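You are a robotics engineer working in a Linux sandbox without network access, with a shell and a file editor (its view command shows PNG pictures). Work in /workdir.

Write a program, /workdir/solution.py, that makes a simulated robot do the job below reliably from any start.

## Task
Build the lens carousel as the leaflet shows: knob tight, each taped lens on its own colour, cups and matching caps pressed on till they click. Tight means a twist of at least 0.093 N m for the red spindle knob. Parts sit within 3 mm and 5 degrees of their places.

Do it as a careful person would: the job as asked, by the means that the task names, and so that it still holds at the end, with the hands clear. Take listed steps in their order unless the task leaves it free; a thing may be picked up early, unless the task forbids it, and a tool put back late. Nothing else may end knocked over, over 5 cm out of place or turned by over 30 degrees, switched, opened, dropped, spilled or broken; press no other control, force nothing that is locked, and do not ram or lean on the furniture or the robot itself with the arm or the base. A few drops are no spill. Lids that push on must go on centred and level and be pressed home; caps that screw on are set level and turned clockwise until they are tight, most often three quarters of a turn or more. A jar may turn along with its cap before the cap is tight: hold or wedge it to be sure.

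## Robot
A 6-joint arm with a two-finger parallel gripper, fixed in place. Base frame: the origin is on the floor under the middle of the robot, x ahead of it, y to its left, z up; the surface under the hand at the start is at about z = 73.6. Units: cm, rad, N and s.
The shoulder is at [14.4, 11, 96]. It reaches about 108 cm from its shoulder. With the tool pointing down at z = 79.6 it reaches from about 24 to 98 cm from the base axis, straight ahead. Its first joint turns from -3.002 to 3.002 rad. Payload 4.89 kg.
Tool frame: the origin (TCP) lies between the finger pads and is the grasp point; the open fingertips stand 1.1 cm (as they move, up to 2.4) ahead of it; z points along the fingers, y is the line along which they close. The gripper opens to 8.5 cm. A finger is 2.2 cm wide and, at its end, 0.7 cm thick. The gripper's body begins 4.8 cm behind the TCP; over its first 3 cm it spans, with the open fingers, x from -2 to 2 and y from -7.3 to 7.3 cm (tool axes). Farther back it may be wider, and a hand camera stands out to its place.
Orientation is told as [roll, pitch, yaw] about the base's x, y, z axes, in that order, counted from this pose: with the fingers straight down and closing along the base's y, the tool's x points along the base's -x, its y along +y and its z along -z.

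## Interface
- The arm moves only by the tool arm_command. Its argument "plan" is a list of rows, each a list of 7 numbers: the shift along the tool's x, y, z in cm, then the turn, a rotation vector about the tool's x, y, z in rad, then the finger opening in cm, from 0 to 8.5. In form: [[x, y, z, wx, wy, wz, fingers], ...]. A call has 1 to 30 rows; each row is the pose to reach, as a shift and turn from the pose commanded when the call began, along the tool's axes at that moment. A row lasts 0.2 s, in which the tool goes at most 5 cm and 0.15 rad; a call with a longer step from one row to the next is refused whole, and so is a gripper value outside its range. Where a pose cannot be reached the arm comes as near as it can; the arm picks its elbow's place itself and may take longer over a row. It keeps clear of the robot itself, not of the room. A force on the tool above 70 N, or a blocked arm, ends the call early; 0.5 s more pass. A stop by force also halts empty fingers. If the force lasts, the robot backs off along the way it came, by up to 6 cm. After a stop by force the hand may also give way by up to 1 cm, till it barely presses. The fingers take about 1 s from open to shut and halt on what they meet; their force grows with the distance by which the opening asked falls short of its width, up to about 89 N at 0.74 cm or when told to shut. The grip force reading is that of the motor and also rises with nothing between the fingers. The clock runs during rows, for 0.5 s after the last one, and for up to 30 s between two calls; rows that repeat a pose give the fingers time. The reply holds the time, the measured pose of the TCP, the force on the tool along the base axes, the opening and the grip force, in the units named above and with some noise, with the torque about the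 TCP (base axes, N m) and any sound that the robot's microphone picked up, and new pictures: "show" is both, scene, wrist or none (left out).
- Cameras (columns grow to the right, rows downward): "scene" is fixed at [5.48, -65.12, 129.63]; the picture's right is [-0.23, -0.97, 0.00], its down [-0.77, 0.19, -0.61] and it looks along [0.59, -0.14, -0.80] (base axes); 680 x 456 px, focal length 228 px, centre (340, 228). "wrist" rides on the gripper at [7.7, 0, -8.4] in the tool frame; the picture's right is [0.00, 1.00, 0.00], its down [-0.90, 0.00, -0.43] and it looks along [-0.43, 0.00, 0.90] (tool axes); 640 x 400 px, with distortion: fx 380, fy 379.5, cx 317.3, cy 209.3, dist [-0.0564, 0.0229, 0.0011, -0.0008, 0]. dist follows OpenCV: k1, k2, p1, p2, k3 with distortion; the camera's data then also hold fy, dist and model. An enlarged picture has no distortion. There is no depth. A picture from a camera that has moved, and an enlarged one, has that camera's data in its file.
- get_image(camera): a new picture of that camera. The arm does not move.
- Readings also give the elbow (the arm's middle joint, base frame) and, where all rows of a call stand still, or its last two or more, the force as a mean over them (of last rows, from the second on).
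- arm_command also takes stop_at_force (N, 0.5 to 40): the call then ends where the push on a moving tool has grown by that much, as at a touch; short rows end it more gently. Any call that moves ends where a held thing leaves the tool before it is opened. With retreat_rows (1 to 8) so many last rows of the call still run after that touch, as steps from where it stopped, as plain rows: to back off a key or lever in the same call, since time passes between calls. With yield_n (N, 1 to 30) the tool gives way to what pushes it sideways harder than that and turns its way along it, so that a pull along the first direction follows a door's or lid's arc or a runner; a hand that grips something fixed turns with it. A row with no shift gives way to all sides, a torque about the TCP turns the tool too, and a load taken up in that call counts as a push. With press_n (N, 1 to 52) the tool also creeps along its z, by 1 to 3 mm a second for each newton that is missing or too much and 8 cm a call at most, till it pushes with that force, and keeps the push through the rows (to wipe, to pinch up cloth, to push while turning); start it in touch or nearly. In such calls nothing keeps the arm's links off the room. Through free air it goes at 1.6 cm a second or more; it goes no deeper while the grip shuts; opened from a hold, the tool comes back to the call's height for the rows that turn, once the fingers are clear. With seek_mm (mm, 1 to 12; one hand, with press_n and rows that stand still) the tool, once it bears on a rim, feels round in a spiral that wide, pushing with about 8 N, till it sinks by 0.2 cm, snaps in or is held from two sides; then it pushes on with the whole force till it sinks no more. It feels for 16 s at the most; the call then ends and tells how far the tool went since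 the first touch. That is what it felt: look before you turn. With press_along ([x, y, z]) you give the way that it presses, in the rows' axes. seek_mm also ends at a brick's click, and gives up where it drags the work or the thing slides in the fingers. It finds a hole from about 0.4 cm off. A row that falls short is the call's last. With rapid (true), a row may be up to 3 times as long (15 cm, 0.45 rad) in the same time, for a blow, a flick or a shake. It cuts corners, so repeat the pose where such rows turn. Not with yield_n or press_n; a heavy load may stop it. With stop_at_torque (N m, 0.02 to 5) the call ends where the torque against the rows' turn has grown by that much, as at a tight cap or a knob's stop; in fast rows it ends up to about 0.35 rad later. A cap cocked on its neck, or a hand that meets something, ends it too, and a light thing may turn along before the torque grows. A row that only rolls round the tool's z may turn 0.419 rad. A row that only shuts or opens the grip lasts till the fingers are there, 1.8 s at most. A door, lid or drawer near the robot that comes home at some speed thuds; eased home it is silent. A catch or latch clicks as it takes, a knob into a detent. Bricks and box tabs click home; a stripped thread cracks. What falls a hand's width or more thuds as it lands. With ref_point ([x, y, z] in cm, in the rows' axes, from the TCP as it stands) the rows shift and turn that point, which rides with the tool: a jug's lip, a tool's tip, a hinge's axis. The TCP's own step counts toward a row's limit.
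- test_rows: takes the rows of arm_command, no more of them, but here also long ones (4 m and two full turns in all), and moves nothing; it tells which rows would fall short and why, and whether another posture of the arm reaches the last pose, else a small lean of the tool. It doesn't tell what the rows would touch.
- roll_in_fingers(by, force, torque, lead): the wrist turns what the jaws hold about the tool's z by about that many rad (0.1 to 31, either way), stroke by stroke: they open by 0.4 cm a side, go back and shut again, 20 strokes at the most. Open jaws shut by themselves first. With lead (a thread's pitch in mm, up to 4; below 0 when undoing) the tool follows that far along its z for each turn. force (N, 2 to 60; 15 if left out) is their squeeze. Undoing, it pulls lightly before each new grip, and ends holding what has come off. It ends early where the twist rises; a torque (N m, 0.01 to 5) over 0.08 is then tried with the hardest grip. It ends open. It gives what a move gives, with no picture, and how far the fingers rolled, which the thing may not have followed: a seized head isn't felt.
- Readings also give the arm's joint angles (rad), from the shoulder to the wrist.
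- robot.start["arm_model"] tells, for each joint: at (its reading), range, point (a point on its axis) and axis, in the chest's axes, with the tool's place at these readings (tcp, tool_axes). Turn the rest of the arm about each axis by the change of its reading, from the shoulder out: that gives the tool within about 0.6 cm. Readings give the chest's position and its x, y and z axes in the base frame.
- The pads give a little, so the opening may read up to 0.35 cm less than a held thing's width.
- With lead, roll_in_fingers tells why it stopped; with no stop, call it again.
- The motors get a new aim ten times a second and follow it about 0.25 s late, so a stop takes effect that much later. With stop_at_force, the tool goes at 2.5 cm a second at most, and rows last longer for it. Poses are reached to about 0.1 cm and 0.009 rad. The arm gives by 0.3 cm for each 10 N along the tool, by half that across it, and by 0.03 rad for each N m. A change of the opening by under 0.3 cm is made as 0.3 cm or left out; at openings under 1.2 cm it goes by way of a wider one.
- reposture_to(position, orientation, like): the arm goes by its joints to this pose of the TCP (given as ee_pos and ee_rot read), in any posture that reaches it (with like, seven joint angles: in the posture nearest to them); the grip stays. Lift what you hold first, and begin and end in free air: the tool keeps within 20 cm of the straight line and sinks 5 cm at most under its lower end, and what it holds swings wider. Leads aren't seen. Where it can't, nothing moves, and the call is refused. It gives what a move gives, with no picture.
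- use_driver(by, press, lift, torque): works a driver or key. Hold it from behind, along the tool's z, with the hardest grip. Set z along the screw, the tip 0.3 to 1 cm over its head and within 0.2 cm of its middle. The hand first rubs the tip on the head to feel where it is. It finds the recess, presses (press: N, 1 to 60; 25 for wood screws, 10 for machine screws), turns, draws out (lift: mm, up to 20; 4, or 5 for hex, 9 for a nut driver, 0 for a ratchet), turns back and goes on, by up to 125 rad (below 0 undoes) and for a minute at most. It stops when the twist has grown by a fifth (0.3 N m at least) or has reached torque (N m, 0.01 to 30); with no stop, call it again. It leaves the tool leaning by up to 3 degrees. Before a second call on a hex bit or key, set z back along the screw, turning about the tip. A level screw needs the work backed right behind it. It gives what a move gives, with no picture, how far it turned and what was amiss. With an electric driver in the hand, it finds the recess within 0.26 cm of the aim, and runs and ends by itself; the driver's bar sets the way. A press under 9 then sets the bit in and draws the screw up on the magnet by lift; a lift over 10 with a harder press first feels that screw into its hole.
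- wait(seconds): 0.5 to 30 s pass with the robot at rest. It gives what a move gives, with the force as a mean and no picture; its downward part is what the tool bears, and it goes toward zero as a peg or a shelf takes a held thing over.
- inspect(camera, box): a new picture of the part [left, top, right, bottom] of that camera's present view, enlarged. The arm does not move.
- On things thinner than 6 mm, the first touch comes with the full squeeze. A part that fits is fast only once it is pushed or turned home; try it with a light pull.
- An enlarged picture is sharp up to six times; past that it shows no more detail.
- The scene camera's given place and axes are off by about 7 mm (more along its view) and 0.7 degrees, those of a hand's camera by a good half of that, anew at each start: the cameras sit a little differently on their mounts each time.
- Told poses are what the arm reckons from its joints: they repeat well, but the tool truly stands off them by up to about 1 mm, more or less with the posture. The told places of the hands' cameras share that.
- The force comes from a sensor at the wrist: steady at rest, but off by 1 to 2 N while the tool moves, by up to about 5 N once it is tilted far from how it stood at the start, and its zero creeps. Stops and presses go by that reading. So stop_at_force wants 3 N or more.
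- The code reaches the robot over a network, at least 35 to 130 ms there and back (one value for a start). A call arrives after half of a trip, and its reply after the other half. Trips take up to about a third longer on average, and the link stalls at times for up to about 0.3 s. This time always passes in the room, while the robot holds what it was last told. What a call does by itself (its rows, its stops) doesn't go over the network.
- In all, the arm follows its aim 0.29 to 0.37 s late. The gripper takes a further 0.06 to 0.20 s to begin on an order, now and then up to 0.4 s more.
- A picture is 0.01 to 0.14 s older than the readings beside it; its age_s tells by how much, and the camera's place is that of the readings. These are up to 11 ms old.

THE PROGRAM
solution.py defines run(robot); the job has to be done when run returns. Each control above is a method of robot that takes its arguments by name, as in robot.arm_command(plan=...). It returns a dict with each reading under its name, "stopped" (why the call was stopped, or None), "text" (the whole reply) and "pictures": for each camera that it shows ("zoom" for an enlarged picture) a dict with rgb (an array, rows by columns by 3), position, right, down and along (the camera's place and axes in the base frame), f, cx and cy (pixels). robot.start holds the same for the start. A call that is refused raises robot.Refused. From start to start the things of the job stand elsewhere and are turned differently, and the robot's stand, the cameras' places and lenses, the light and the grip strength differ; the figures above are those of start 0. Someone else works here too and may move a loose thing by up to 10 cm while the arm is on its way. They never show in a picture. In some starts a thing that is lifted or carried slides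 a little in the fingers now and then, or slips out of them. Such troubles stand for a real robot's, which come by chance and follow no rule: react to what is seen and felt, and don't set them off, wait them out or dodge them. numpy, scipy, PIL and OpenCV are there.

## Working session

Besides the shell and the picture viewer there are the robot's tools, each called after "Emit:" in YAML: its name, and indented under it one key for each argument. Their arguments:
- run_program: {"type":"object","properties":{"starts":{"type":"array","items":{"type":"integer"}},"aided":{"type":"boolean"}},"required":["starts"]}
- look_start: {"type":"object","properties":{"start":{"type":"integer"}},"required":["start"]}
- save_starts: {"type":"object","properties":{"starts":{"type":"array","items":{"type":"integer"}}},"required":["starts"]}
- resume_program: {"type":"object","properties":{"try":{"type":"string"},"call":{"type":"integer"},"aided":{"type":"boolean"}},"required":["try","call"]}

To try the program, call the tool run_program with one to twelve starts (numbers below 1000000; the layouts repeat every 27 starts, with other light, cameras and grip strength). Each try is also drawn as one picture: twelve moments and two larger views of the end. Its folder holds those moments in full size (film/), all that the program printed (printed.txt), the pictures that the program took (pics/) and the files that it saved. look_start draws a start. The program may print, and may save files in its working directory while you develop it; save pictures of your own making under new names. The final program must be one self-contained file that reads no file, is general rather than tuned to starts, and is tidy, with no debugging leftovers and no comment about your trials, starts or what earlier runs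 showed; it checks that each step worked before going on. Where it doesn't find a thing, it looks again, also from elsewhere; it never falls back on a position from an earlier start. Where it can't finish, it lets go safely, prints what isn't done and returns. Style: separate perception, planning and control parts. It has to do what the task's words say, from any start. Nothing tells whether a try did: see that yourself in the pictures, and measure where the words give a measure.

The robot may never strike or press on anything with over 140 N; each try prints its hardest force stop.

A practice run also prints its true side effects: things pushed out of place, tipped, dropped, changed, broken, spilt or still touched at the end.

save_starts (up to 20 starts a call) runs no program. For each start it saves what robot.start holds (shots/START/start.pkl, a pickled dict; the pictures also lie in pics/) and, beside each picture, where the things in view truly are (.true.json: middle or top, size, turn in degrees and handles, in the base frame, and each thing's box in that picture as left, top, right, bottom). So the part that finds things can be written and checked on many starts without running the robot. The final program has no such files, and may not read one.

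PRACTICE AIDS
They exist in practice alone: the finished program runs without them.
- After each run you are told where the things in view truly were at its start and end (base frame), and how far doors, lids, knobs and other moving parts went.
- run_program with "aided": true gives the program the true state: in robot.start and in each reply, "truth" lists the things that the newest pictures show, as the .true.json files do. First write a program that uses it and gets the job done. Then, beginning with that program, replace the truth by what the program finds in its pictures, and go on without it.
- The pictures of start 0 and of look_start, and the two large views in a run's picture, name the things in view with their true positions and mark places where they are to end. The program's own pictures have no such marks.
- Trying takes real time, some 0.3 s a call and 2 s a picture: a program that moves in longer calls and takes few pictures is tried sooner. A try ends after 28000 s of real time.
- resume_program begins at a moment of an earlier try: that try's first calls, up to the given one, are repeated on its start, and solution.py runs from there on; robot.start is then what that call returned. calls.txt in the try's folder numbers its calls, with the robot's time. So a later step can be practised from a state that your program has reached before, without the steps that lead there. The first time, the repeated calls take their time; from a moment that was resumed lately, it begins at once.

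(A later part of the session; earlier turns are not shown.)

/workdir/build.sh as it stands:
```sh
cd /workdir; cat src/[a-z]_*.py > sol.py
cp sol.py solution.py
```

```bash
cd /workdir && cat src/c_view.py src/d_detect.py
```

```text
# --------------------------------------------------------------------------------------------
# Perception
# --------------------------------------------------------------------------------------------

class View:
    """A picture of the wrist camera. mount corrects the camera's told place and turn."""

    def __init__(self, picture, tcp, axes, opening, mount):
        self.rgb = np.ascontiguousarray(picture["rgb"], np.uint8)
        self.size = np.array(self.rgb.shape[1::-1])
        self.focal = np.array([picture["f"], picture.get("fy", picture["f"])], float)
        self.centre = np.array([picture["cx"], picture["cy"]], float) - 0.5
        self.distortion = picture.get("dist")
        self.told_eye = np.array(picture["position"], float)
        left, _, right = np.linalg.svd([picture["right"], picture["down"], picture["along"]])
        self.told_axes = left @ right
        self.tcp, self.tool = tcp, axes
        self.correct(mount)
        self.tones = np.sqrt(self.rgb.astype(np.float32) / 255 + 0.02)
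        self.fields = {}
        self.covered = np.zeros(self.rgb.shape[:2], np.uint8)
        for side in (-1, 1):
            cuts = tcp + finger_sections(opening, side) @ axes.T
            for near, far in zip(cuts, cuts[1:]):
                self.cover(np.vstack([near, far]))

    def correct(self, mount):
        self.eye = self.told_eye + mount[:3] @ self.told_axes
        self.axes = turn(mount[3:]) @ self.told_axes

    def cover(self, points):
        """Marks the patch that a convex thing with these corners covers."""
        hull = cv2.convexHull(np.clip(self.pixels(points), -2e4, 2e4).astype(np.int32))
        cv2.fillConvexPoly(self.covered, hull, 1)
        cv2.polylines(self.covered, [hull], True, 1, int(0.03 * self.focal[0]))

    def blot(self, points, reach):
        """Marks what lies within reach of these points as covered."""
        for point, (x, y) in zip(points, self.pixels(points)):
            cv2.circle(self.covered, (round(x), round(y)), math.ceil(reach * self.scale(point)), 1, -1)

    def pixels(self, points):
        local = (points - self.eye) @ self.axes.T
        flat = np.clip(local[..., :2] / np.maximum(local[..., 2:], 0.5), -3, 3)
        if self.distortion is not None:
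            k1, k2, p1, p2, k3 = self.distortion
            x, y = flat[..., 0], flat[..., 1]
            r2 = np.minimum(x * x + y * y, 1.5)
            gain = 1 + r2 * (k1 + r2 * (k2 + r2 * k3))
            flat = np.stack([x * gain + 2 * p1 * x * y + p2 * (r2 + 2 * x * x),
                             y * gain + 2 * p2 * x * y + p1 * (r2 + 2 * y * y)], -1)
        return self.centre + self.focal * flat

    def rays(self, pixels):
        flat = ((np.asarray(pixels, float) - self.centre) / self.focal).reshape(-1, 1, 2)
        if self.distortion is not None:
            flat = cv2.undistortPoints(flat, np.eye(3), np.array(self.distortion, float))
        rays = np.column_stack([flat[:, 0], np.ones(len(flat))]) @ self.axes
        return rays / np.linalg.norm(rays, axis=1, keepdims=True)

    def scale(self, point):
        """Pixels per cm at a point."""
        return self.focal[0] / max((point - self.eye) @ self.axes[2], 0.5)

    def shows(self, pixels):
        inside = ((pixels > 2) & (pixels < self.size - 3)).all(-1)
        index = np.clip(pixels, 0, self.size - 1).astype(int)
        return inside & (self.covered[index[..., 1], index[..., 0]] == 0)

    def field(self, blur):
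        blur = max(1.0, round(blur))
        if blur not in self.fields:
            self.fields[blur] = edge_field(self.tones, blur)
        return self.fields[blur]


def sample(image, pixels):
    """Values of an image at a table of pixels."""
    return cv2.remap(image, pixels.astype(np.float32), None, cv2.INTER_LINEAR,
                     borderMode=cv2.BORDER_REPLICATE)


def edge_field(tones, blur, valid=None):
    """Edge normals as vectors of twice their angle, near unit length where the edge is clear."""
    smooth = cv2.GaussianBlur(tones, (0, 0), blur)
    gx, gy = (cv2.Sobel(smooth, cv2.CV_32F, *order, scale=1 / 8) for order in ((1, 0), (0, 1)))
    xx, yy, xy = (np.einsum("ijk,ijk->ij", a, b) for a, b in ((gx, gx), (gy, gy), (gx, gy)))
    power = xx + yy
    grain = np.median((power if valid is None else power[valid]).ravel()[::7])
    floor = 2 * grain + (0.006 / blur) ** 2 + 0.35 * cv2.GaussianBlur(power, (0, 0), 3 * blur)
    return np.dstack([xx - yy, 2 * xy]) / (power + floor)[..., None]


def visible_outline(view, piece, others=(), spacing=0.3):
    """The piece's edges that show in the view, in its own frame, and their share of all."""
    points, ways = piece.shape.outline(piece.to_own(view.eye), spacing)
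    seen = unhidden(view, piece.to_base(points), others)
    return points[seen], ways[seen], seen.mean()


def unhidden(view, points, others):
    seen = view.shows(view.pixels(points))
    for other in others:
        seen &= ~other.shape.hides(other.to_own(points), other.to_own(view.eye))
    return seen


def edge_normals(view, points, ways):
    along = view.pixels(points + 0.02 * ways) - view.pixels(points)
    along /= np.linalg.norm(along, axis=-1, keepdims=True) + 1e-12
    return np.stack([along[..., 1], -along[..., 0]], -1)


def edge_scores(view, piece, shifts, detail, others=()):
    """How well the picture's edges match the piece's, for each shift of it; and the share seen."""
    points, ways, share = visible_outline(view, piece, others, 0.4)
    if len(points) < 12:
        return np.zeros(len(shifts)), 0.0
    points = piece.to_base(points)
    nx, ny = edge_normals(view, points, ways @ piece.axes.T).T
    found = sample(view.field(detail * view.scale(piece.middle)), view.pixels(points + shifts[:, None]))
    return (found[..., 0] * (nx * nx - ny * ny) + found[..., 1] * 2 * nx * ny).mean(1), share


def slide_to_fit(view, piece, reach, step=0.1, others=()):
    """The piece where it matches best within reach on its level, and the share of it that shows."""
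    shifts = grid(steps(reach, step), steps(reach, step), [0.0])
    scores, share = edge_scores(view, piece, shifts, 0.6 * step, others)
    best = scores.argmax()
    return replace(piece, place=piece.place + shifts[best], score=scores[best]), share


def nearest_edges(view, piece, reach, others):
    """Pairs outline points with the strongest edge within reach pixels across the outline."""
    points, ways, _ = visible_outline(view, piece, others, 0.15)
    if len(points) == 0:
        return points, np.zeros((0, 2)), np.zeros((0, 2))
    base = piece.to_base(points)
    pixels, normals = view.pixels(base), edge_normals(view, base, ways @ piece.axes.T)
    offsets = steps(reach + 1.5, 0.5)
    strips = pixels[:, None] + normals[:, None] * offsets[:, None]
    beside = (normals[:, ::-1] * [1, -1])[:, None]
    tones = sum(sample(view.tones, strips + k * beside) for k in (-2, -1, 0, 1, 2)) / 5
    slope = np.linalg.norm(tones[:, 4:] + tones[:, 3:-1] - tones[:, 1:-3] - tones[:, :-4], axis=2)
    peaks = (slope[:, 1:-1] >= slope[:, :-2]) & (slope[:, 1:-1] > slope[:, 2:])
    best, rows = (slope[:, 1:-1] * peaks).argmax(1), np.arange(len(points))
    before, peak, after = (slope[rows, best + k] for k in range(3))
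    offset = offsets[best + 3] + 0.25 * (after - before) / np.maximum(2 * peak - before - after, 1e-9)
    weight = np.sqrt(ramp(peak, 0.02, 0.15)) * peaks[rows, best]
    good = weight > 0
    return points[good], (pixels + normals * offset[:, None])[good], (normals * weight[:, None])[good]


def adjust(scene, spread, reaches=(4, 2.5, 1.5, 1.5), others=()):
    """Finds the small unknowns that lay outlines on edges.

    scene(unknowns) gives pairs of a view and a piece; spread is each unknown's likely size.
    """
    unknowns = np.zeros(len(spread))
    for reach in reaches:
        matches = [nearest_edges(view, piece, reach, others) for view, piece in scene(unknowns)]

        def misses(trial):
            gaps = [((view.pixels(piece.to_base(points)) - edges) * normals).sum(1)
                    for (view, piece), (points, edges, normals) in zip(scene(trial), matches)]
            gaps = np.concatenate(gaps) * 3 / reach
            return np.concatenate([np.sign(gaps) * np.sqrt(np.log1p(gaps ** 2)), trial / spread])

        unknowns = least_squares(misses, unknowns, x_scale=spread, max_nfev=12).x
    return unknowns


def pin_down(view, piece, reach, others=()):
    """The exact place, on its level, of a piece that is within reach of where it is thought."""
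    rough, _ = slide_to_fit(view, piece, reach, 0.08, others)

    def scene(shift):
        return [(view, rough.shifted([*shift, 0]))]

    exact = scene(adjust(scene, np.array([0.2, 0.2]), others=others))[0][1]
    return slide_to_fit(view, exact, 0, 0.05, others)[0]


def calibrate(views, pieces):
    """The camera's mount, the table's height and the pieces' places from views all round them."""
    mount = np.zeros(6)
    places = np.array([piece.place for piece in pieces])
    spread = np.concatenate([[0.5] * 3, [0.01] * 3, [1.0], np.ones(2 * len(pieces))])

    def unpack(unknowns):
        shifts = np.column_stack([unknowns[7:].reshape(-1, 2), np.full(len(pieces), unknowns[6])])
        for view in views:
            view.correct(mount + unknowns[:6])
        return [replace(piece, place=place) for piece, place in zip(pieces, places + shifts)]

    for reach in (1.6, 0.5):
        sightings = []
        for view, (index, piece) in itertools.product(views, enumerate(unpack(0 * spread))):
            found, share = slide_to_fit(view, piece, reach)
            if share > 0.8 and found.score > 0.25:
                sightings.append((view, index, view.pixels(found.top), view.scale(found.top)))

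        def misses(unknowns):
            moved = unpack(unknowns)
            gaps = [(view.pixels(moved[index].top) - pixel) / scale / 0.05
                    for view, index, pixel, scale in sightings]
            return np.concatenate(gaps + [unknowns / spread])

        unknowns = least_squares(misses, 0 * spread, x_scale=spread, loss="soft_l1").x
        places = np.array([piece.place for piece in unpack(unknowns)])
        mount = mount + unknowns[:6]

    def scene(unknowns):
        moved = unpack(unknowns)
        return [(view, moved[index]) for view, index, _, _ in sightings]

    unknowns = adjust(scene, spread, (2.5, 1.5, 1.5))
    scores = [slide_to_fit(view, piece, 0, 0.05)[0].score for view, piece in scene(unknowns)]
    return mount + unknowns[:6], unpack(unknowns), scores


HUES = {"red": (2, 22), "wood": (22, 20), "brass": (45, 26), "yellow": (52, 24),
        "green": (135, 55), "blue": (218, 42)}
TINTS = {"white": (0, 0, 0), "yellow": (0.45, 0.35, -0.8), "green": (-0.4, 0.8, -0.4),
         "blue": (-0.7, 0, 0.7)}


def surroundings(view, piece):
    """Brightness of what lies round a piece."""
    around = piece.to_base((piece.shape.radius + 1.2) * heading(np.arange(0, 6.28, 0.2)))
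    pixels = view.pixels(around)
    values = sample(view.rgb, pixels[None])[0].max(1)[view.shows(pixels)]
    return np.percentile(values, 60) / 255 + 0.01 if len(values) else 0.5


def likeness(rgb, colour, backdrop):
    """From 0 to 1, how much each sample looks like the named colour."""
    hue, saturation, value = cv2.cvtColor(rgb[None].astype(np.float32) / 255, cv2.COLOR_RGB2HSV)[0].T
    vivid = saturation * value / (value + 0.12)
    if colour in HUES:
        middle, width = HUES[colour]
        off = abs((hue - middle + 180) % 360 - 180)
        washed_out = 0.8 * ramp(rgb[:, :2].min(1) / 255, 0.93, 0.98) * (colour in ("yellow", "brass"))
        return np.maximum(ramp(off, width, 0.6 * width) * ramp(vivid, 0.1, 0.24), washed_out)
    low, high = {"white": (0.7, 1.05), "grey": (1.6, 1.15), "black": (1.5, 0.6)}[colour]
    return ramp(vivid, 0.34, 0.2) * ramp(value / backdrop, low, high)


def paint_samples(view, piece, radius, z, others=()):
    points = radius * heading(np.arange(0, 6.28, 0.17)) + z * UP
    points = piece.to_base(points[~piece.shape.hides(points, piece.to_own(view.eye))])
    points = points[unhidden(view, points, others)]
    return sample(view.rgb, view.pixels(points)[None])[0] if len(points) > 3 else None


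def paint_score(view, piece, others=()):
    """From 0 to 1, how well the colours in the picture suit the piece."""
    backdrop = surroundings(view, piece)
    scores = []
    for radius, z, colour in piece.shape.paint:
        rgb = paint_samples(view, piece, radius, z, others)
        if rgb is None:
            scores.append(0.6)
        elif radius > piece.shape.radius and z > 1 and colour != "black":
            tape = np.sort(likeness(rgb, colour, 0.45 * backdrop))[len(rgb) // 2:]
            scores.append(0.4 + 0.6 * tape.mean())
        else:
            scores.append(likeness(rgb, colour, backdrop).mean())
    return (min(scores) + np.mean(scores)) / 2


def examine(view, piece, reach, others=()):
    """The piece's best place nearby, scored by edges and colours, and the share of it that shows."""
    found, share = slide_to_fit(view, piece, reach, 0.1, others)
    if share > 0:
        found.score *= 0.25 + 0.75 * paint_score(view, found, others)
    return found, share


def spot(view, shapes, level, cell=0.14):
    """Likely places of upright shapes on a level, from circles in the picture laid flat."""
    corners = view.rays(grid([0, view.size[0]], [0, view.size[1]]))
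    ground = view.eye + corners * (view.eye[2] - level) / np.maximum(-corners[:, 2:], 0.55)
    low, high = np.minimum(ground.min(0), view.eye), np.maximum(ground.max(0), view.eye)
    xs, ys = np.arange(low[0], high[0], cell), np.arange(low[1], high[1], cell)
    plane = np.stack(np.meshgrid(xs, ys, [level]), -1)[:, :, 0]
    fields, found = {}, []

    def circles(radius, z):
        if z not in fields:
            pixels = view.pixels(plane + z * UP)
            valid = view.shows(pixels)
            fields[z] = edge_field(sample(view.tones, pixels), 0.8, valid) * valid[..., None]
        x, y = np.meshgrid(*2 * [steps(radius + 2 * cell, cell)])
        band = np.exp(-((np.hypot(x, y) - radius) / (0.7 * cell)) ** 2)
        band = band / band.sum() * np.exp(2j * np.arctan2(y, x))
        return sum(cv2.filter2D(fields[z][..., k], -1, part, borderType=cv2.BORDER_CONSTANT)
                   for k, part in enumerate((band.real, band.imag)))

    for shape in shapes:
        votes = np.mean([circles(*key) for key in shape.keys], axis=0)
        rows, cols = np.nonzero((votes == cv2.dilate(votes, np.ones((13, 13)))) & (votes > 0.13))
        for best in np.argsort(-votes[rows, cols])[:8]:
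            piece, share = examine(view, Piece(shape, plane[rows[best], cols[best]]), 0.4)
            if share > 0.5 and piece.score > 0.18:
                found.append(piece)
    return found


def weigh(views, piece, reach=0.2, others=()):
    """A piece's score and place over all the views that show it."""
    near = [view for view in views if view.shows(view.pixels(piece.middle))]
    sightings = [examine(view, piece, reach, others) for view in near]
    sightings = [(found, share ** 2) for found, share in sightings]
    total = sum(weight for _, weight in sightings)
    if total < 0.25:
        return replace(piece, score=0.0)
    return replace(piece, place=sum(found.place * weight for found, weight in sightings) / total,
                   score=sum(found.score * weight for found, weight in sightings) / (total + 0.15))


def overlap(piece, other):
    return apart(piece.place, other.place) < 0.9 * (piece.shape.radius + other.shape.radius)


def neighbours(piece, others, gap):
    return [other for other in others if other is not piece
            and apart(other.middle, piece.middle) < piece.shape.radius + other.shape.radius + gap]


def choose(candidates, wanted, least=0.24):
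    """The best candidates that do not overlap, no more of a shape than are wanted."""
    def merit(piece):
        return (piece.score - least / 2) * sum(radius for radius, _ in piece.shape.keys) ** 0.4

    wanted, chosen = list(wanted), []
    for piece in sorted(candidates, key=merit, reverse=True):
        if piece.score > least and piece.shape in wanted and not any(overlap(piece, p) for p in chosen):
            chosen.append(piece)
            wanted.remove(piece.shape)
    return chosen


def distinct(candidates):
    kept = []
    for piece in sorted(candidates, key=lambda p: -p.score):
        if not any(p.shape is piece.shape and apart(p.place, piece.place) < 0.4 for p in kept):
            kept.append(piece)
    return kept
```

```bash
cd /workdir && cat src/e_room.py src/f_held.py src/g_fallen.py; sh build.sh; ls runs | tail -5
```

```text
def raised_points(views, table, pieces):
    """Points of things that stand up from the table and are no parts, from pairs of views."""
    sift = cv2.SIFT_create(contrastThreshold=0.02)
    marks = []
    for view in views:
        grey = cv2.normalize(view.tones.mean(2), None, 0, 255, cv2.NORM_MINMAX, cv2.CV_8U)
        keys, codes = sift.detectAndCompute(grey, 1 - view.covered)
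        if len(keys) > 2:
            marks.append((view.eye, view.rays([key.pt for key in keys]), codes))
    cloud = [np.zeros((0, 3))]
    for (eye, rays, codes), (eye2, rays2, codes2) in itertools.combinations(marks, 2):
        if not 6 < apart(eye, eye2) < 24:
            continue
        pairs = [(best.queryIdx, best.trainIdx) for best, second in cv2.BFMatcher().knnMatch(codes, codes2, k=2)
                 if best.distance < 0.8 * second.distance]
        if pairs:
            a, b = rays[[i for i, _ in pairs]], rays2[[j for _, j in pairs]]
            across = np.cross(a, b)
            spread = (across ** 2).sum(1) + 1e-9
            reach = (np.cross(eye2 - eye, b) * across).sum(1) / spread
            meet = (abs(across @ (eye2 - eye)) / np.sqrt(spread) < 0.15) & (reach > 8) & (spread > 0.01)
            cloud.append((eye + reach[:, None] * a)[meet])
    cloud = np.unique(np.round(np.vstack(cloud), 1), axis=0)
    cloud = cloud[(cloud[:, 2] > table + 1.2) & (cloud[:, 2] < table + 28)]
    for piece in pieces:
        cloud = cloud[apart(cloud, piece.place) > piece.shape.radius + 1.5]
    return cloud[(np.linalg.norm(cloud[:, None] - cloud, axis=2) < 2.5).sum(1) >= 4]


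def leaning_boards(cloud, table):
    """Points that fill in the printed boards, such as the leaflet, that the cloud shows in patches."""
    random, boards = np.random.default_rng(0), [np.zeros((0, 3))]
    while len(cloud) > 20:
        a, b, c = cloud[random.integers(len(cloud), size=(3, 1500))]
        normals = np.cross(b - a, c - a)
        sizes = np.linalg.norm(normals, axis=1) + 1e-9
        normals /= sizes[:, None]
        offsets = cloud - a[:, None]
        on = (abs((offsets * normals[:, None]).sum(2)) < 0.25) & (apart(offsets, 0) < 28)
        on &= ((sizes > 12) & (abs(normals[:, 2]) < 0.85) & (abs(normals[:, 2]) > 0.15))[:, None]
        on = on[on.sum(1).argmax()]
        if on.sum() < 20:
            break
        patch = cloud[on]
        middle = patch.mean(0)
        normal = np.linalg.svd(patch - middle, full_matrices=False)[2][2]
        cloud = cloud[abs((cloud - middle) @ normal) > 2.0]
        along = np.cross(normal, UP) / math.hypot(*normal[:2])
        rise = np.cross(normal, along)
        sides = (patch - middle) @ along
        if np.ptp(sides) > 8:
            cells = grid(np.arange(sides.min() - 5, sides.max() + 5.5, 1.5), np.arange(0, 27, 1.2))
            boards.append(middle + cells[:, :1] * along + (table + cells[:, 1:] - middle[2]) * rise / rise[2])
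    return np.vstack(boards)


def measure_hold(view, hold):
    """How a part really sits in the fingers, and how well that matches the picture."""
    def match(trial, shifts, detail):
        return edge_scores(view, trial.piece(view.tcp, view.tool), shifts @ view.tool.T, detail)[0]

    def polish(rough, spread):
        def scene(change):
            return [(view, rough.slid(change[:3], change[3]).piece(view.tcp, view.tool))]

        change = adjust(scene, np.array(spread))
        exact = rough.slid(change[:3], change[3])
        return exact, match(exact, np.zeros((1, 3)), 0.02)[0]

    level = grid(steps(0.15, 0.05), steps(0.1, 0.05), [0.0]) @ tool_axes(0, hold.lean)
    same, same_score = polish(hold.slid(level[match(hold, level, 0.03).argmax()], 0), [0.1, 0.1, 0.004, 0.002])
    sight = (hold.piece(view.tcp, view.tool).middle - view.eye) @ view.tool
    sight /= np.linalg.norm(sight)
    shifts = grid(steps(1.5, 0.25), steps(1.5, 0.08)) @ [sight, np.cross(sight, [0, 1, 0])]
    tilts = steps(0.42, 0.06)
    scores = np.array([match(same.slid(0, tilt), shifts, 0.05) for tilt in tilts])
    tilt, shift = np.unravel_index(scores.argmax(), scores.shape)
    slid, slid_score = polish(same.slid(shifts[shift], tilts[tilt]), [0.3, 0.1, 0.3, 0.1])
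    log("  same/slid", same_score, slid_score, slid.offset - same.offset, slid.lean - same.lean)
    return (slid, slid_score) if slid_score > same_score + 0.02 else (same, same_score)


def find_discs(view, platter):
    """The places of the platter's four discs, and how well they match the picture."""
    angles = np.arange(0, math.pi / 2, 0.015)[:, None] + np.arange(4) * math.pi / 2
    probe = Piece(DISC[COLOURS[0]], platter.place + PLATTER_DECK * UP)
    shifts = DISC_CIRCLE * heading(angles)
    scores = edge_scores(view, probe, shifts.reshape(-1, 3), 0.07)[0].reshape(-1, 4).mean(1)
    return probe.place + shifts[scores.argmax()], scores.max()


def name_discs(views, places, others):
    """The discs by their colours, from a close-up of each; None where these don't tell."""
    suits = []
    for view, place in zip(views, places):
        rgb = paint_samples(view, Piece(DISC[COLOURS[0]], place), 3.08, 0.03, others)
        if rgb is None:
            return None
        suits.append([np.log(np.median(rgb, axis=0) + 12) @ TINTS[colour] for colour in COLOURS])

    def merit(order):
        return sum(suits[disc][colour] for colour, disc in enumerate(order))

    best, second = sorted(itertools.permutations(range(4)), key=merit, reverse=True)[:2]
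    log("discs", merit(best), merit(second), view=views[best[1]])
    if merit(best) < merit(second) + 0.04:
        return None
    return {colour: Piece(DISC[colour], places[disc]) for colour, disc in zip(COLOURS, best)}


CHART_CELL = 0.17
CHART_SIZE = 320


def chart(view, level):
    """The picture's edges, laid out so that a thing on a level looks the same size all over.

    Gives their spectrum, and the point on the level for each cell.
    """
    x, y = np.meshgrid(*2 * [(np.arange(CHART_SIZE) - CHART_SIZE / 2) * CHART_CELL])
    height = view.eye[2] - level
    distance = height * np.tan(np.arctan(0.8 * np.hypot(x, y) / height) / 0.8)
    points = at_height(view.eye, level) + distance[..., None] * heading(np.arctan2(y, x))
    pixels = view.pixels(points)
    valid = view.shows(pixels)
    edges = edge_field(sample(view.tones, pixels), 0.9, valid) @ [1, 1j] * valid
    return fft.fft2(edges.astype(np.complex64)), points


def stencils(shape, tilt, distance):
    """For each way that a shape may be tilted this far: the piece and its outline's spectrum."""
    piece = Piece(shape, -shape.height / 2 * UP).swung(tilt * heading(0))
    points, ways = shape.outline(piece.to_own(distance * UP), 0.3)
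    here, ahead = (base[:, :2] @ [1, 1j] / (1 - base[:, 2] / distance)
                   for base in (piece.to_base(points), piece.to_base(points + 0.02 * ways)))
    for spin in np.linspace(0, 2 * math.pi, 1 + int(44 * math.sin(tilt)), endpoint=False):
        cells = np.round(here * np.exp(1j * spin) / CHART_CELL)
        normals = -np.exp(2j * (np.angle(ahead - here) + spin))
        stencil = np.zeros((CHART_SIZE, CHART_SIZE), np.complex64)
        np.add.at(stencil, (cells.imag.astype(int), cells.real.astype(int)), normals / len(cells))
        yield piece.swung(spin * UP), fft.fft2(stencil).conj()


def spot_fallen(view, shape, levels):
    """Likely poses of a shape that lies any way up, with its middle near one of the levels."""
    spectra, points = map(np.array, zip(*(chart(view, level) for level in levels)))
    most = {PLATTER: 1.2, RING: math.pi / 2, COLLAR: math.pi / 2}.get(shape, math.pi)
    found = []
    for tilt in np.linspace(0, most, 21):
        pieces, votes = [], []
        for piece, stencil in stencils(shape, tilt, view.eye[2] - np.mean(levels)):
            pieces.append(piece)
            votes.append(fft.ifft2(spectra * stencil).real.copy())
        votes = np.array(votes)
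        best = votes.max((0, 1))
        rows, cols = np.nonzero(best == cv2.dilate(best, np.ones((13, 13))))
        for peak in np.argsort(-best[rows, cols])[:4]:
            here = votes[:, :, rows[peak], cols[peak]]
            spin, level = np.unravel_index(here.argmax(), here.shape)
            middle = points[level, rows[peak], cols[peak]]
            slant = Rotation.align_vectors([view.eye - middle], [UP])[0].as_rotvec()
            found.append(pieces[spin].swung(slant).shifted(middle))
    return found


def find_range(views, piece, eye):
    """The piece at that distance from the eye which suits all the views."""
    sight = (piece.middle - eye) / np.linalg.norm(piece.middle - eye)
    shifts = steps(4.0, 0.2)[:, None] * sight
    scores, shares = zip(*(edge_scores(view, piece, shifts, 0.15) for view in views))
    scores = np.square(shares) @ scores / (np.square(shares).sum() + 0.5)
    return replace(piece.shifted(shifts[scores.argmax()]), score=scores.max())


def settle(views, piece, others):
    """The piece shifted and tilted to suit all the views, and scored by them."""
    def scene(change):
        return [(view, piece.swung(piece.axes[:, :2] @ change[3:]).shifted(change[:3]))
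                for view in views]

    change = adjust(scene, np.array([0.4, 0.4, 0.8, 0.15, 0.15]), (3.5, 2.5, 1.5), others)
    return weigh(views, scene(change)[0][1], 0.0, others)


def may_rest(piece, table, others):
    """Whether a piece lies on the table or could lie on one of the others."""
    lowest = piece.rims()[:, 2].min()
    props = [other.rims()[:, 2].max() for other in neighbours(piece, others, 1.0)]
    return table - 0.6 < lowest < max(props, default=table) + 0.6


def locate(views, shape, table, others):
    """The best match for a part that may have fallen anywhere; the others are known."""
    for view, other in itertools.product(views, others):
        view.blot(other.to_base(visible_outline(view, other, spacing=0.12)[0]), 0.15)
    best = Piece(shape, np.zeros(3))
    for view in views:
        tops = [other.top[2] for other in others if apart(other.place, view.eye) < 25]
        levels = np.arange(table + 1.5, max(tops + [table + 2]) + 1, 3.0)
        guesses = [find_range(views, piece, view.eye) for piece in spot_fallen(view, shape, levels)]
        for piece in guesses:
            piece.score *= 0.25 + 0.75 * paint_score(view, piece)
        guesses.sort(key=lambda piece: -piece.score)
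        for guess in guesses[:8] + spot(view, [shape], table):
            piece = settle(views, guess, neighbours(guess, others, 5))
            if piece.score > best.score and may_rest(piece, table, others):
                best = piece
        if best.score > 0.45:
            break
    return best


019_start16
020_start16
021_start16
022_start2
023_start2
```

Emit:
run_program:
  starts: [0]

```text
start 0: the program ran to its end; ended at 1394 s after 765 calls; force stops 0; side effects: none; picture: runs/024_start0/film.png
truly, at the start (base frame, cm): iron carousel foot middle [41.5, -53.7, 77.8], turned -132.0 degrees; nylon glide ring middle [68.1, -30.3, 74.2], turned -127.0 degrees; pegged wooden platter middle [70.8, -53.5, 75.5], turned 128.0 degrees; brass collar middle [39.9, -38.6, 74.0], turned 173.0 degrees; blue-taped lens middle [32.2, -85.1, 76.5], turned 33.0 degrees; green-taped lens middle [25.8, -61.5, 76.9], turned -153.0 degrees; yellow-taped lens middle [52.8, -65.4, 75.9], turned -29.0 degrees; white-taped lens middle [21.3, -72.5, 77.2], turned 143.0 degrees; red spindle knob middle [48.8, -42.5, 74.6], turned 33.0 degrees; grey lens cup middle [59.3, -34.4, 74.6], turned 156.0 degrees; blue-dotted cap middle [22.9, -86.9, 74.2], turned 175.0 degrees; grey lens cup middle [32.0, -41.0, 74.6], turned 149.0 degrees; green-dotted cap middle [6.8, -60.8, 74.2], turned 35.0 degrees; grey lens cup middle [22.2, -51.0, 74.6], turned 72.0 degrees; yellow-dotted cap middle [6.9, -75.8, 74.2], turned -125.0 degrees; grey lens cup middle [14.3, -66.4, 74.6], turned -48.0 degrees
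truly, at the end (base frame, cm): pegged wooden platter middle [41.5, -53.7, 78.3], turned 106.0 degrees; brass collar middle [41.4, -53.7, 80.6], turned 169.0 degrees; blue-taped lens middle [47.3, -56.9, 81.5], turned 79.0 degrees; green-taped lens middle [44.7, -47.8, 81.9], turned -141.0 degrees; yellow-taped lens middle [35.6, -50.4, 80.9], turned -35.0 degrees; white-taped lens middle [38.2, -59.5, 82.2], turned 160.0 degrees; red spindle knob middle [41.5, -53.7, 82.1], turned 68.0 degrees; grey lens cup middle [44.7, -47.9, 78.6], turned 120.0 degrees; blue-dotted cap middle [47.3, -56.9, 84.2], turned -161.0 degrees; grey lens cup middle [38.3, -59.4, 78.6], turned 144.0 degrees; green-dotted cap middle [44.7, -47.8, 85.0], turned 74.0 degrees; grey lens cup middle [35.7, -50.5, 78.6], turned 93.0 degrees; yellow-dotted cap middle [35.6, -50.4, 83.1], turned -95.0 degrees; grey lens cup middle [47.2, -56.9, 78.6], turned -28.0 degrees; white-dotted cap middle [38.2, -59.5, 85.7], turned 31.0 degrees
The carousel is built.
```

```bash
cd /workdir && cut -c1-220 runs/024_start0/log.txt | grep -v "^fix\|^carry\|^grasp" | head -150
```

```text
swing [-1.88 0.17]
cal [0.12 0.32 -0.10] [-2.32 -3.82 -0.32] [32.00 -41.00 73.59] cup [0.70 0.69 0.64 0.64 0.69 0.64 0.68 0.68]
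survey 15 [[platter 0.62] [green-do 0.76] [blue-dot 0.76] [yellow-d 0.73] [foot 0.57] [white-do 0.71] [cup 0.61] [cup 0.60] [glide ri 0.70] [cup 0.60] [cup 0.58] [green-ta 0.51] [blue-tap 0.51] [white-ta 0.51] [yellow-t 
room 1190 754
== fit glide ring 102.90 call 81
  same/slid 0.71 0.70 [-0.03 0.00 0.04] -0.00
hold [0.03 0.04 0.01] 0.01 0.71 5.60 @v003
  same/slid 0.72 0.72 [-0.02 0.00 0.02] -0.00
hold [-0.02 0.01 0.00] 0.00 0.72 5.60 @v004
  same/slid 0.68 0.67 [-0.02 0.00 0.03] -0.00
hold [0.04 -0.03 0.00] 0.00 0.68 5.60 @v005
seat foot [0.00 -0.08 0.00] 0.69 0.27 @v006
down [0.04 -0.03 0.05] [-0.57 0.67 1.83] False
== fit platter 158.00 call 112
  same/slid 0.57 0.57 [-0.01 0.00 0.01] -0.00
hold [-0.00 0.02 0.00] -0.00 0.57 4.01 @v011
  same/slid 0.61 0.61 [0.01 0.00 -0.01] 0.00
hold [-0.02 0.02 -0.00] -0.00 0.61 4.01 @v012
  same/slid 0.61 0.61 [-0.01 0.00 0.02] -0.00
hold [0.01 -0.02 0.01] 0.00 0.61 4.01 @v013
seat glide ring [-0.32 -0.32 0.00] 0.00 0.00 @v014
down [0.00 -0.03 0.02] [0.23 -0.12 0.95] False
== fit collar 207.60 call 143
  same/slid 0.60 0.64 [-0.05 0.00 0.11] 0.01
hold [-0.05 0.03 0.11] 0.01 0.64 2.79 @v019
  same/slid 0.60 0.60 [-0.01 0.00 0.02] 0.00
hold [0.01 -0.00 0.00] 0.00 0.60 2.79 @v020
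seat platter [0.00 0.00 0.00] 0.65 0.39 @v021
down [0.01 -0.02 -0.12] [0.64 0.38 0.76] False
== fit knob 259.80 call 176
  same/slid 0.77 0.77 [0.02 0.00 -0.02] 0.00
hold [-0.01 0.02 -0.00] 0.00 0.77 3.15 @v026
  same/slid 0.66 0.66 [0.01 0.00 -0.01] -0.00
hold [0.01 -0.01 -0.00] -0.00 0.66 3.15 @v027
seat collar [0.00 0.08 0.00] 0.54 0.30 @v028
rolled [41.57 -53.60 84.46] None 18.33 4.67
rolled [41.50 -53.70 84.29] None 15.71 4.56
rolled [41.51 -53.75 84.25] the twist at the wrist rose to the torque asked for 3.18 4.56
twist 0.01 [0.00 0.10 0.10 0.11 0.12 0.15 0.16 0.39]
carousel [[41.59 -53.71 76.39] 0.29] @v030
discs 1.69 1.30 @v031
== fit cup 526.70 call 240
  same/slid 0.66 0.66 [0.01 0.00 -0.01] 0.00
hold [0.04 0.06 -0.00] 0.00 0.66 5.47 @v035
  same/slid 0.71 0.71 [-0.02 -0.00 0.02] -0.00
hold [0.05 -0.03 0.01] 0.00 0.71 5.47 @v036
seat white disc [0.00 0.00 0.00] 0.87 0.25 @v037
down [-0.02 0.01 0.35] [0.42 0.87 0.35] False
pressed [0.10 -0.01 -0.20] 0 [0.37 4.04 12.81] True
== fit cup 600.60 call 285
  same/slid 0.63 0.63 [0.04 -0.00 -0.04] 0.01
hold [-0.06 0.03 -0.00] 0.00 0.63 5.47 @v043
  same/slid 0.67 0.67 [0.02 0.00 -0.02] 0.00
hold [0.05 -0.01 -0.01] -0.00 0.67 5.47 @v044
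seat yellow disc [0.00 0.00 0.00] 0.83 0.25 @v045
down [-0.03 0.04 0.36] [0.17 0.85 0.25] False
pressed [-0.06 -0.05 -0.19] 0 [-2.19 1.59 14.98] True
== fit cup 681.70 call 335
  same/slid 0.63 0.62 [0.02 -0.00 -0.02] 0.00
hold [0.07 0.02 -0.00] 0.00 0.63 5.47 @v051
  same/slid 0.68 0.68 [0.03 -0.00 -0.02] 0.01
hold [0.02 0.02 -0.00] 0.00 0.68 5.47 @v052
seat green disc [0.00 0.00 0.00] 0.79 0.25 @v053
down [0.01 -0.00 0.36] [-0.53 -0.57 -0.15] False
pressed [0.11 -0.01 -0.19] 0 [0.07 0.79 15.83] True
== fit cup 753.60 call 381
  same/slid 0.60 0.60 [0.05 -0.00 -0.05] 0.01
hold [0.01 0.03 -0.01] 0.00 0.60 5.47 @v059
  same/slid 0.64 0.64 [0.03 0.00 -0.03] 0.00
hold [0.03 -0.01 -0.01] -0.00 0.64 5.47 @v060
  same/slid 0.66 0.66 [0.00 0.00 -0.00] 0.00
hold [0.03 0.01 0.00] 0.00 0.66 5.47 @v061
  same/slid 0.67 0.67 [0.01 0.00 -0.01] 0.00
hold [-0.03 0.03 -0.00] -0.00 0.67 5.47 @v062
seat blue disc [0.00 0.00 0.00] 0.84 0.25 @v063
down [0.05 0.02 0.14] [-0.85 -0.51 2.27] False
pressed [-0.10 -0.03 -0.19] 0 [-2.85 1.47 15.58] True
== fit white-taped lens 839.20 call 432
  same/slid 0.53 0.52 [-0.03 0.00 0.04] -0.00
hold [0.05 0.06 0.02] 0.01 0.53 5.07 @v069
  same/slid 0.61 0.61 [-0.01 -0.00 0.01] -0.00
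hold [-0.02 -0.00 0.01] 0.00 0.61 5.07 @v070
seat cup [0.00 0.08 0.00] 0.63 0.35 @v071
down [0.02 -0.04 0.02] [-0.02 0.13 2.01] False
== fit yellow-taped lens 892.10 call 464
  same/slid 0.65 0.65 [-0.01 -0.00 0.01] -0.00
hold [0.06 0.07 0.01] 0.00 0.65 5.28 @v076
  same/slid 0.60 0.61 [-0.02 -0.00 0.01] -0.00
hold [-0.02 -0.02 0.01] 0.00 0.60 5.28 @v077
  same/slid 0.58 0.58 [-0.02 -0.00 0.02] -0.00
hold [0.02 0.00 0.01] 0.00 0.58 5.28 @v078
  same/slid 0.62 0.63 [-0.02 -0.00 0.01] -0.00
hold [0.02 0.01 0.01] 0.00 0.62 5.28 @v079
seat cup [0.00 0.00 0.00] 0.63 0.35 @v080
down [-0.02 -0.07 0.01] [0.15 0.13 2.06] False
== fit green-taped lens 949.00 call 497
  same/slid 0.58 0.57 [-0.02 -0.00 0.02] -0.00
hold [0.07 0.03 0.03] 0.01 0.58 5.68 @v085
  same/slid 0.64 0.63 [-0.02 0.00 0.02] -0.00
hold [-0.05 -0.00 0.01] -0.00 0.64 5.68 @v086
  same/slid 0.66 0.67 [0.01 -0.00 -0.01] 0.00
hold [-0.01 -0.00 -0.00] -0.00 0.66 5.68 @v087
seat cup [0.00 0.00 0.00] 0.61 0.24 @v088
down [0.08 -0.00 0.01] [-0.14 0.18 1.38] False
== fit blue-taped lens 1005.40 call 530
  same/slid 0.53 0.53 [-0.02 0.00 0.03] -0.00
hold [0.04 0.03 0.03] 0.01 0.53 5.43 @v093
  same/slid 0.64 0.64 [-0.02 0.00 0.01] -0.00
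hold [-0.03 -0.02 0.01] -0.00 0.64 5.43 @v094
  same/slid 0.59 0.59 [-0.02 -0.00 0.01] -0.00
hold [0.03 0.00 0.01] -0.00 0.59 5.43 @v095
seat cup [0.00 0.00 0.00] 0.60 0.32 @v096
down [-0.01 0.01 0.01] [0.38 0.17 1.53] False
== fit white-dotted cap 1073.50 call 569
  same/slid 0.66 0.71 [-0.08 0.00 0.16] 0.00
hold [-0.01 0.05 0.17] 0.00 0.71 4.41 @v101
  same/slid 0.83 0.82 [-0.01 -0.00 0.02] -0.00
hold [-0.03 -0.01 0.00] 0.00 0.83 4.41 @v102
  same/slid 0.76 0.78 [0.06 -0.00 -0.08] 0.01
hold [0.00 -0.04 -0.00] -0.00 0.76 4.41 @v103
seat white-taped lens [0.08 0.00 0.00] 0.59 0.40 @v104
down [0.02 -0.03 0.39] [-1.24 -0.15 0.05] False
pressed [0.01 -0.17 -0.18] 0 [-0.73 -0.03 8.86] True
== fit yellow-dotted cap 1149.20 call 616
  same/slid 0.69 0.72 [-0.08 0.00 0.16] 0.00
hold [-0.07 0.06 0.16] 0.00 0.72 4.88 @v110
  same/slid 0.65 0.67 [0.02 -0.00 -0.03] 0.00
hold [0.08 -0.11 -0.01] -0.00 0.65 4.88 @v111
  same/slid 0.74 0.78 [0.08 -0.01 -0.13] 0.01
hold [-0.03 0.05 -0.14] 0.00 0.78 4.88 @v112
seat yellow-taped lens [0.08 0.00 0.00] 0.60 0.37 @v113
down [0.02 0.00 0.34] [-0.52 -0.20 0.69] False
pressed [-0.15 -0.06 -0.21] 0 [-2.75 2.34 15.55] True
== fit green-dotted cap 1236.00 call 668
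  same/slid 0.67 0.72 [-0.08 0.00 0.15] -0.00
hold [-0.06 0.04 0.16] -0.00 0.72 5.68 @v119
  same/slid 0.75 0.76 [0.03 -0.01 -0.05] 0.00
hold [-0.03 -0.02 -0.01] -0.01 0.75 5.68 @v120
  same/slid 0.78 0.79 [0.06 0.00 -0.07] 0.01
hold [-0.02 0.01 -0.02] -0.00 0.78 5.68 @v121
seat green-taped lens [0.00 0.00 0.00] 0.67 0.33 @v122
down [-0.01 -0.04 0.36] [0.15 -0.17 -0.28] False
pressed [0.23 0.13 -0.22] 0 [0.40 2.87 20.56] True
== fit blue-dotted cap 1322.00 call 720
  same/slid 0.68 0.72 [-0.07 -0.00 0.13] 0.00
hold [-0.06 0.03 0.13] 0.00 0.72 5.24 @v128
  same/slid 0.85 0.85 [-0.00 -0.00 0.00] -0.00
hold [0.02 -0.02 0.00] -0.00 0.85 5.24 @v129
  same/slid 0.80 0.79 [0.02 -0.00 -0.03] 0.00
hold [0.01 0.01 -0.00] -0.00 0.80 5.24 @v130
```

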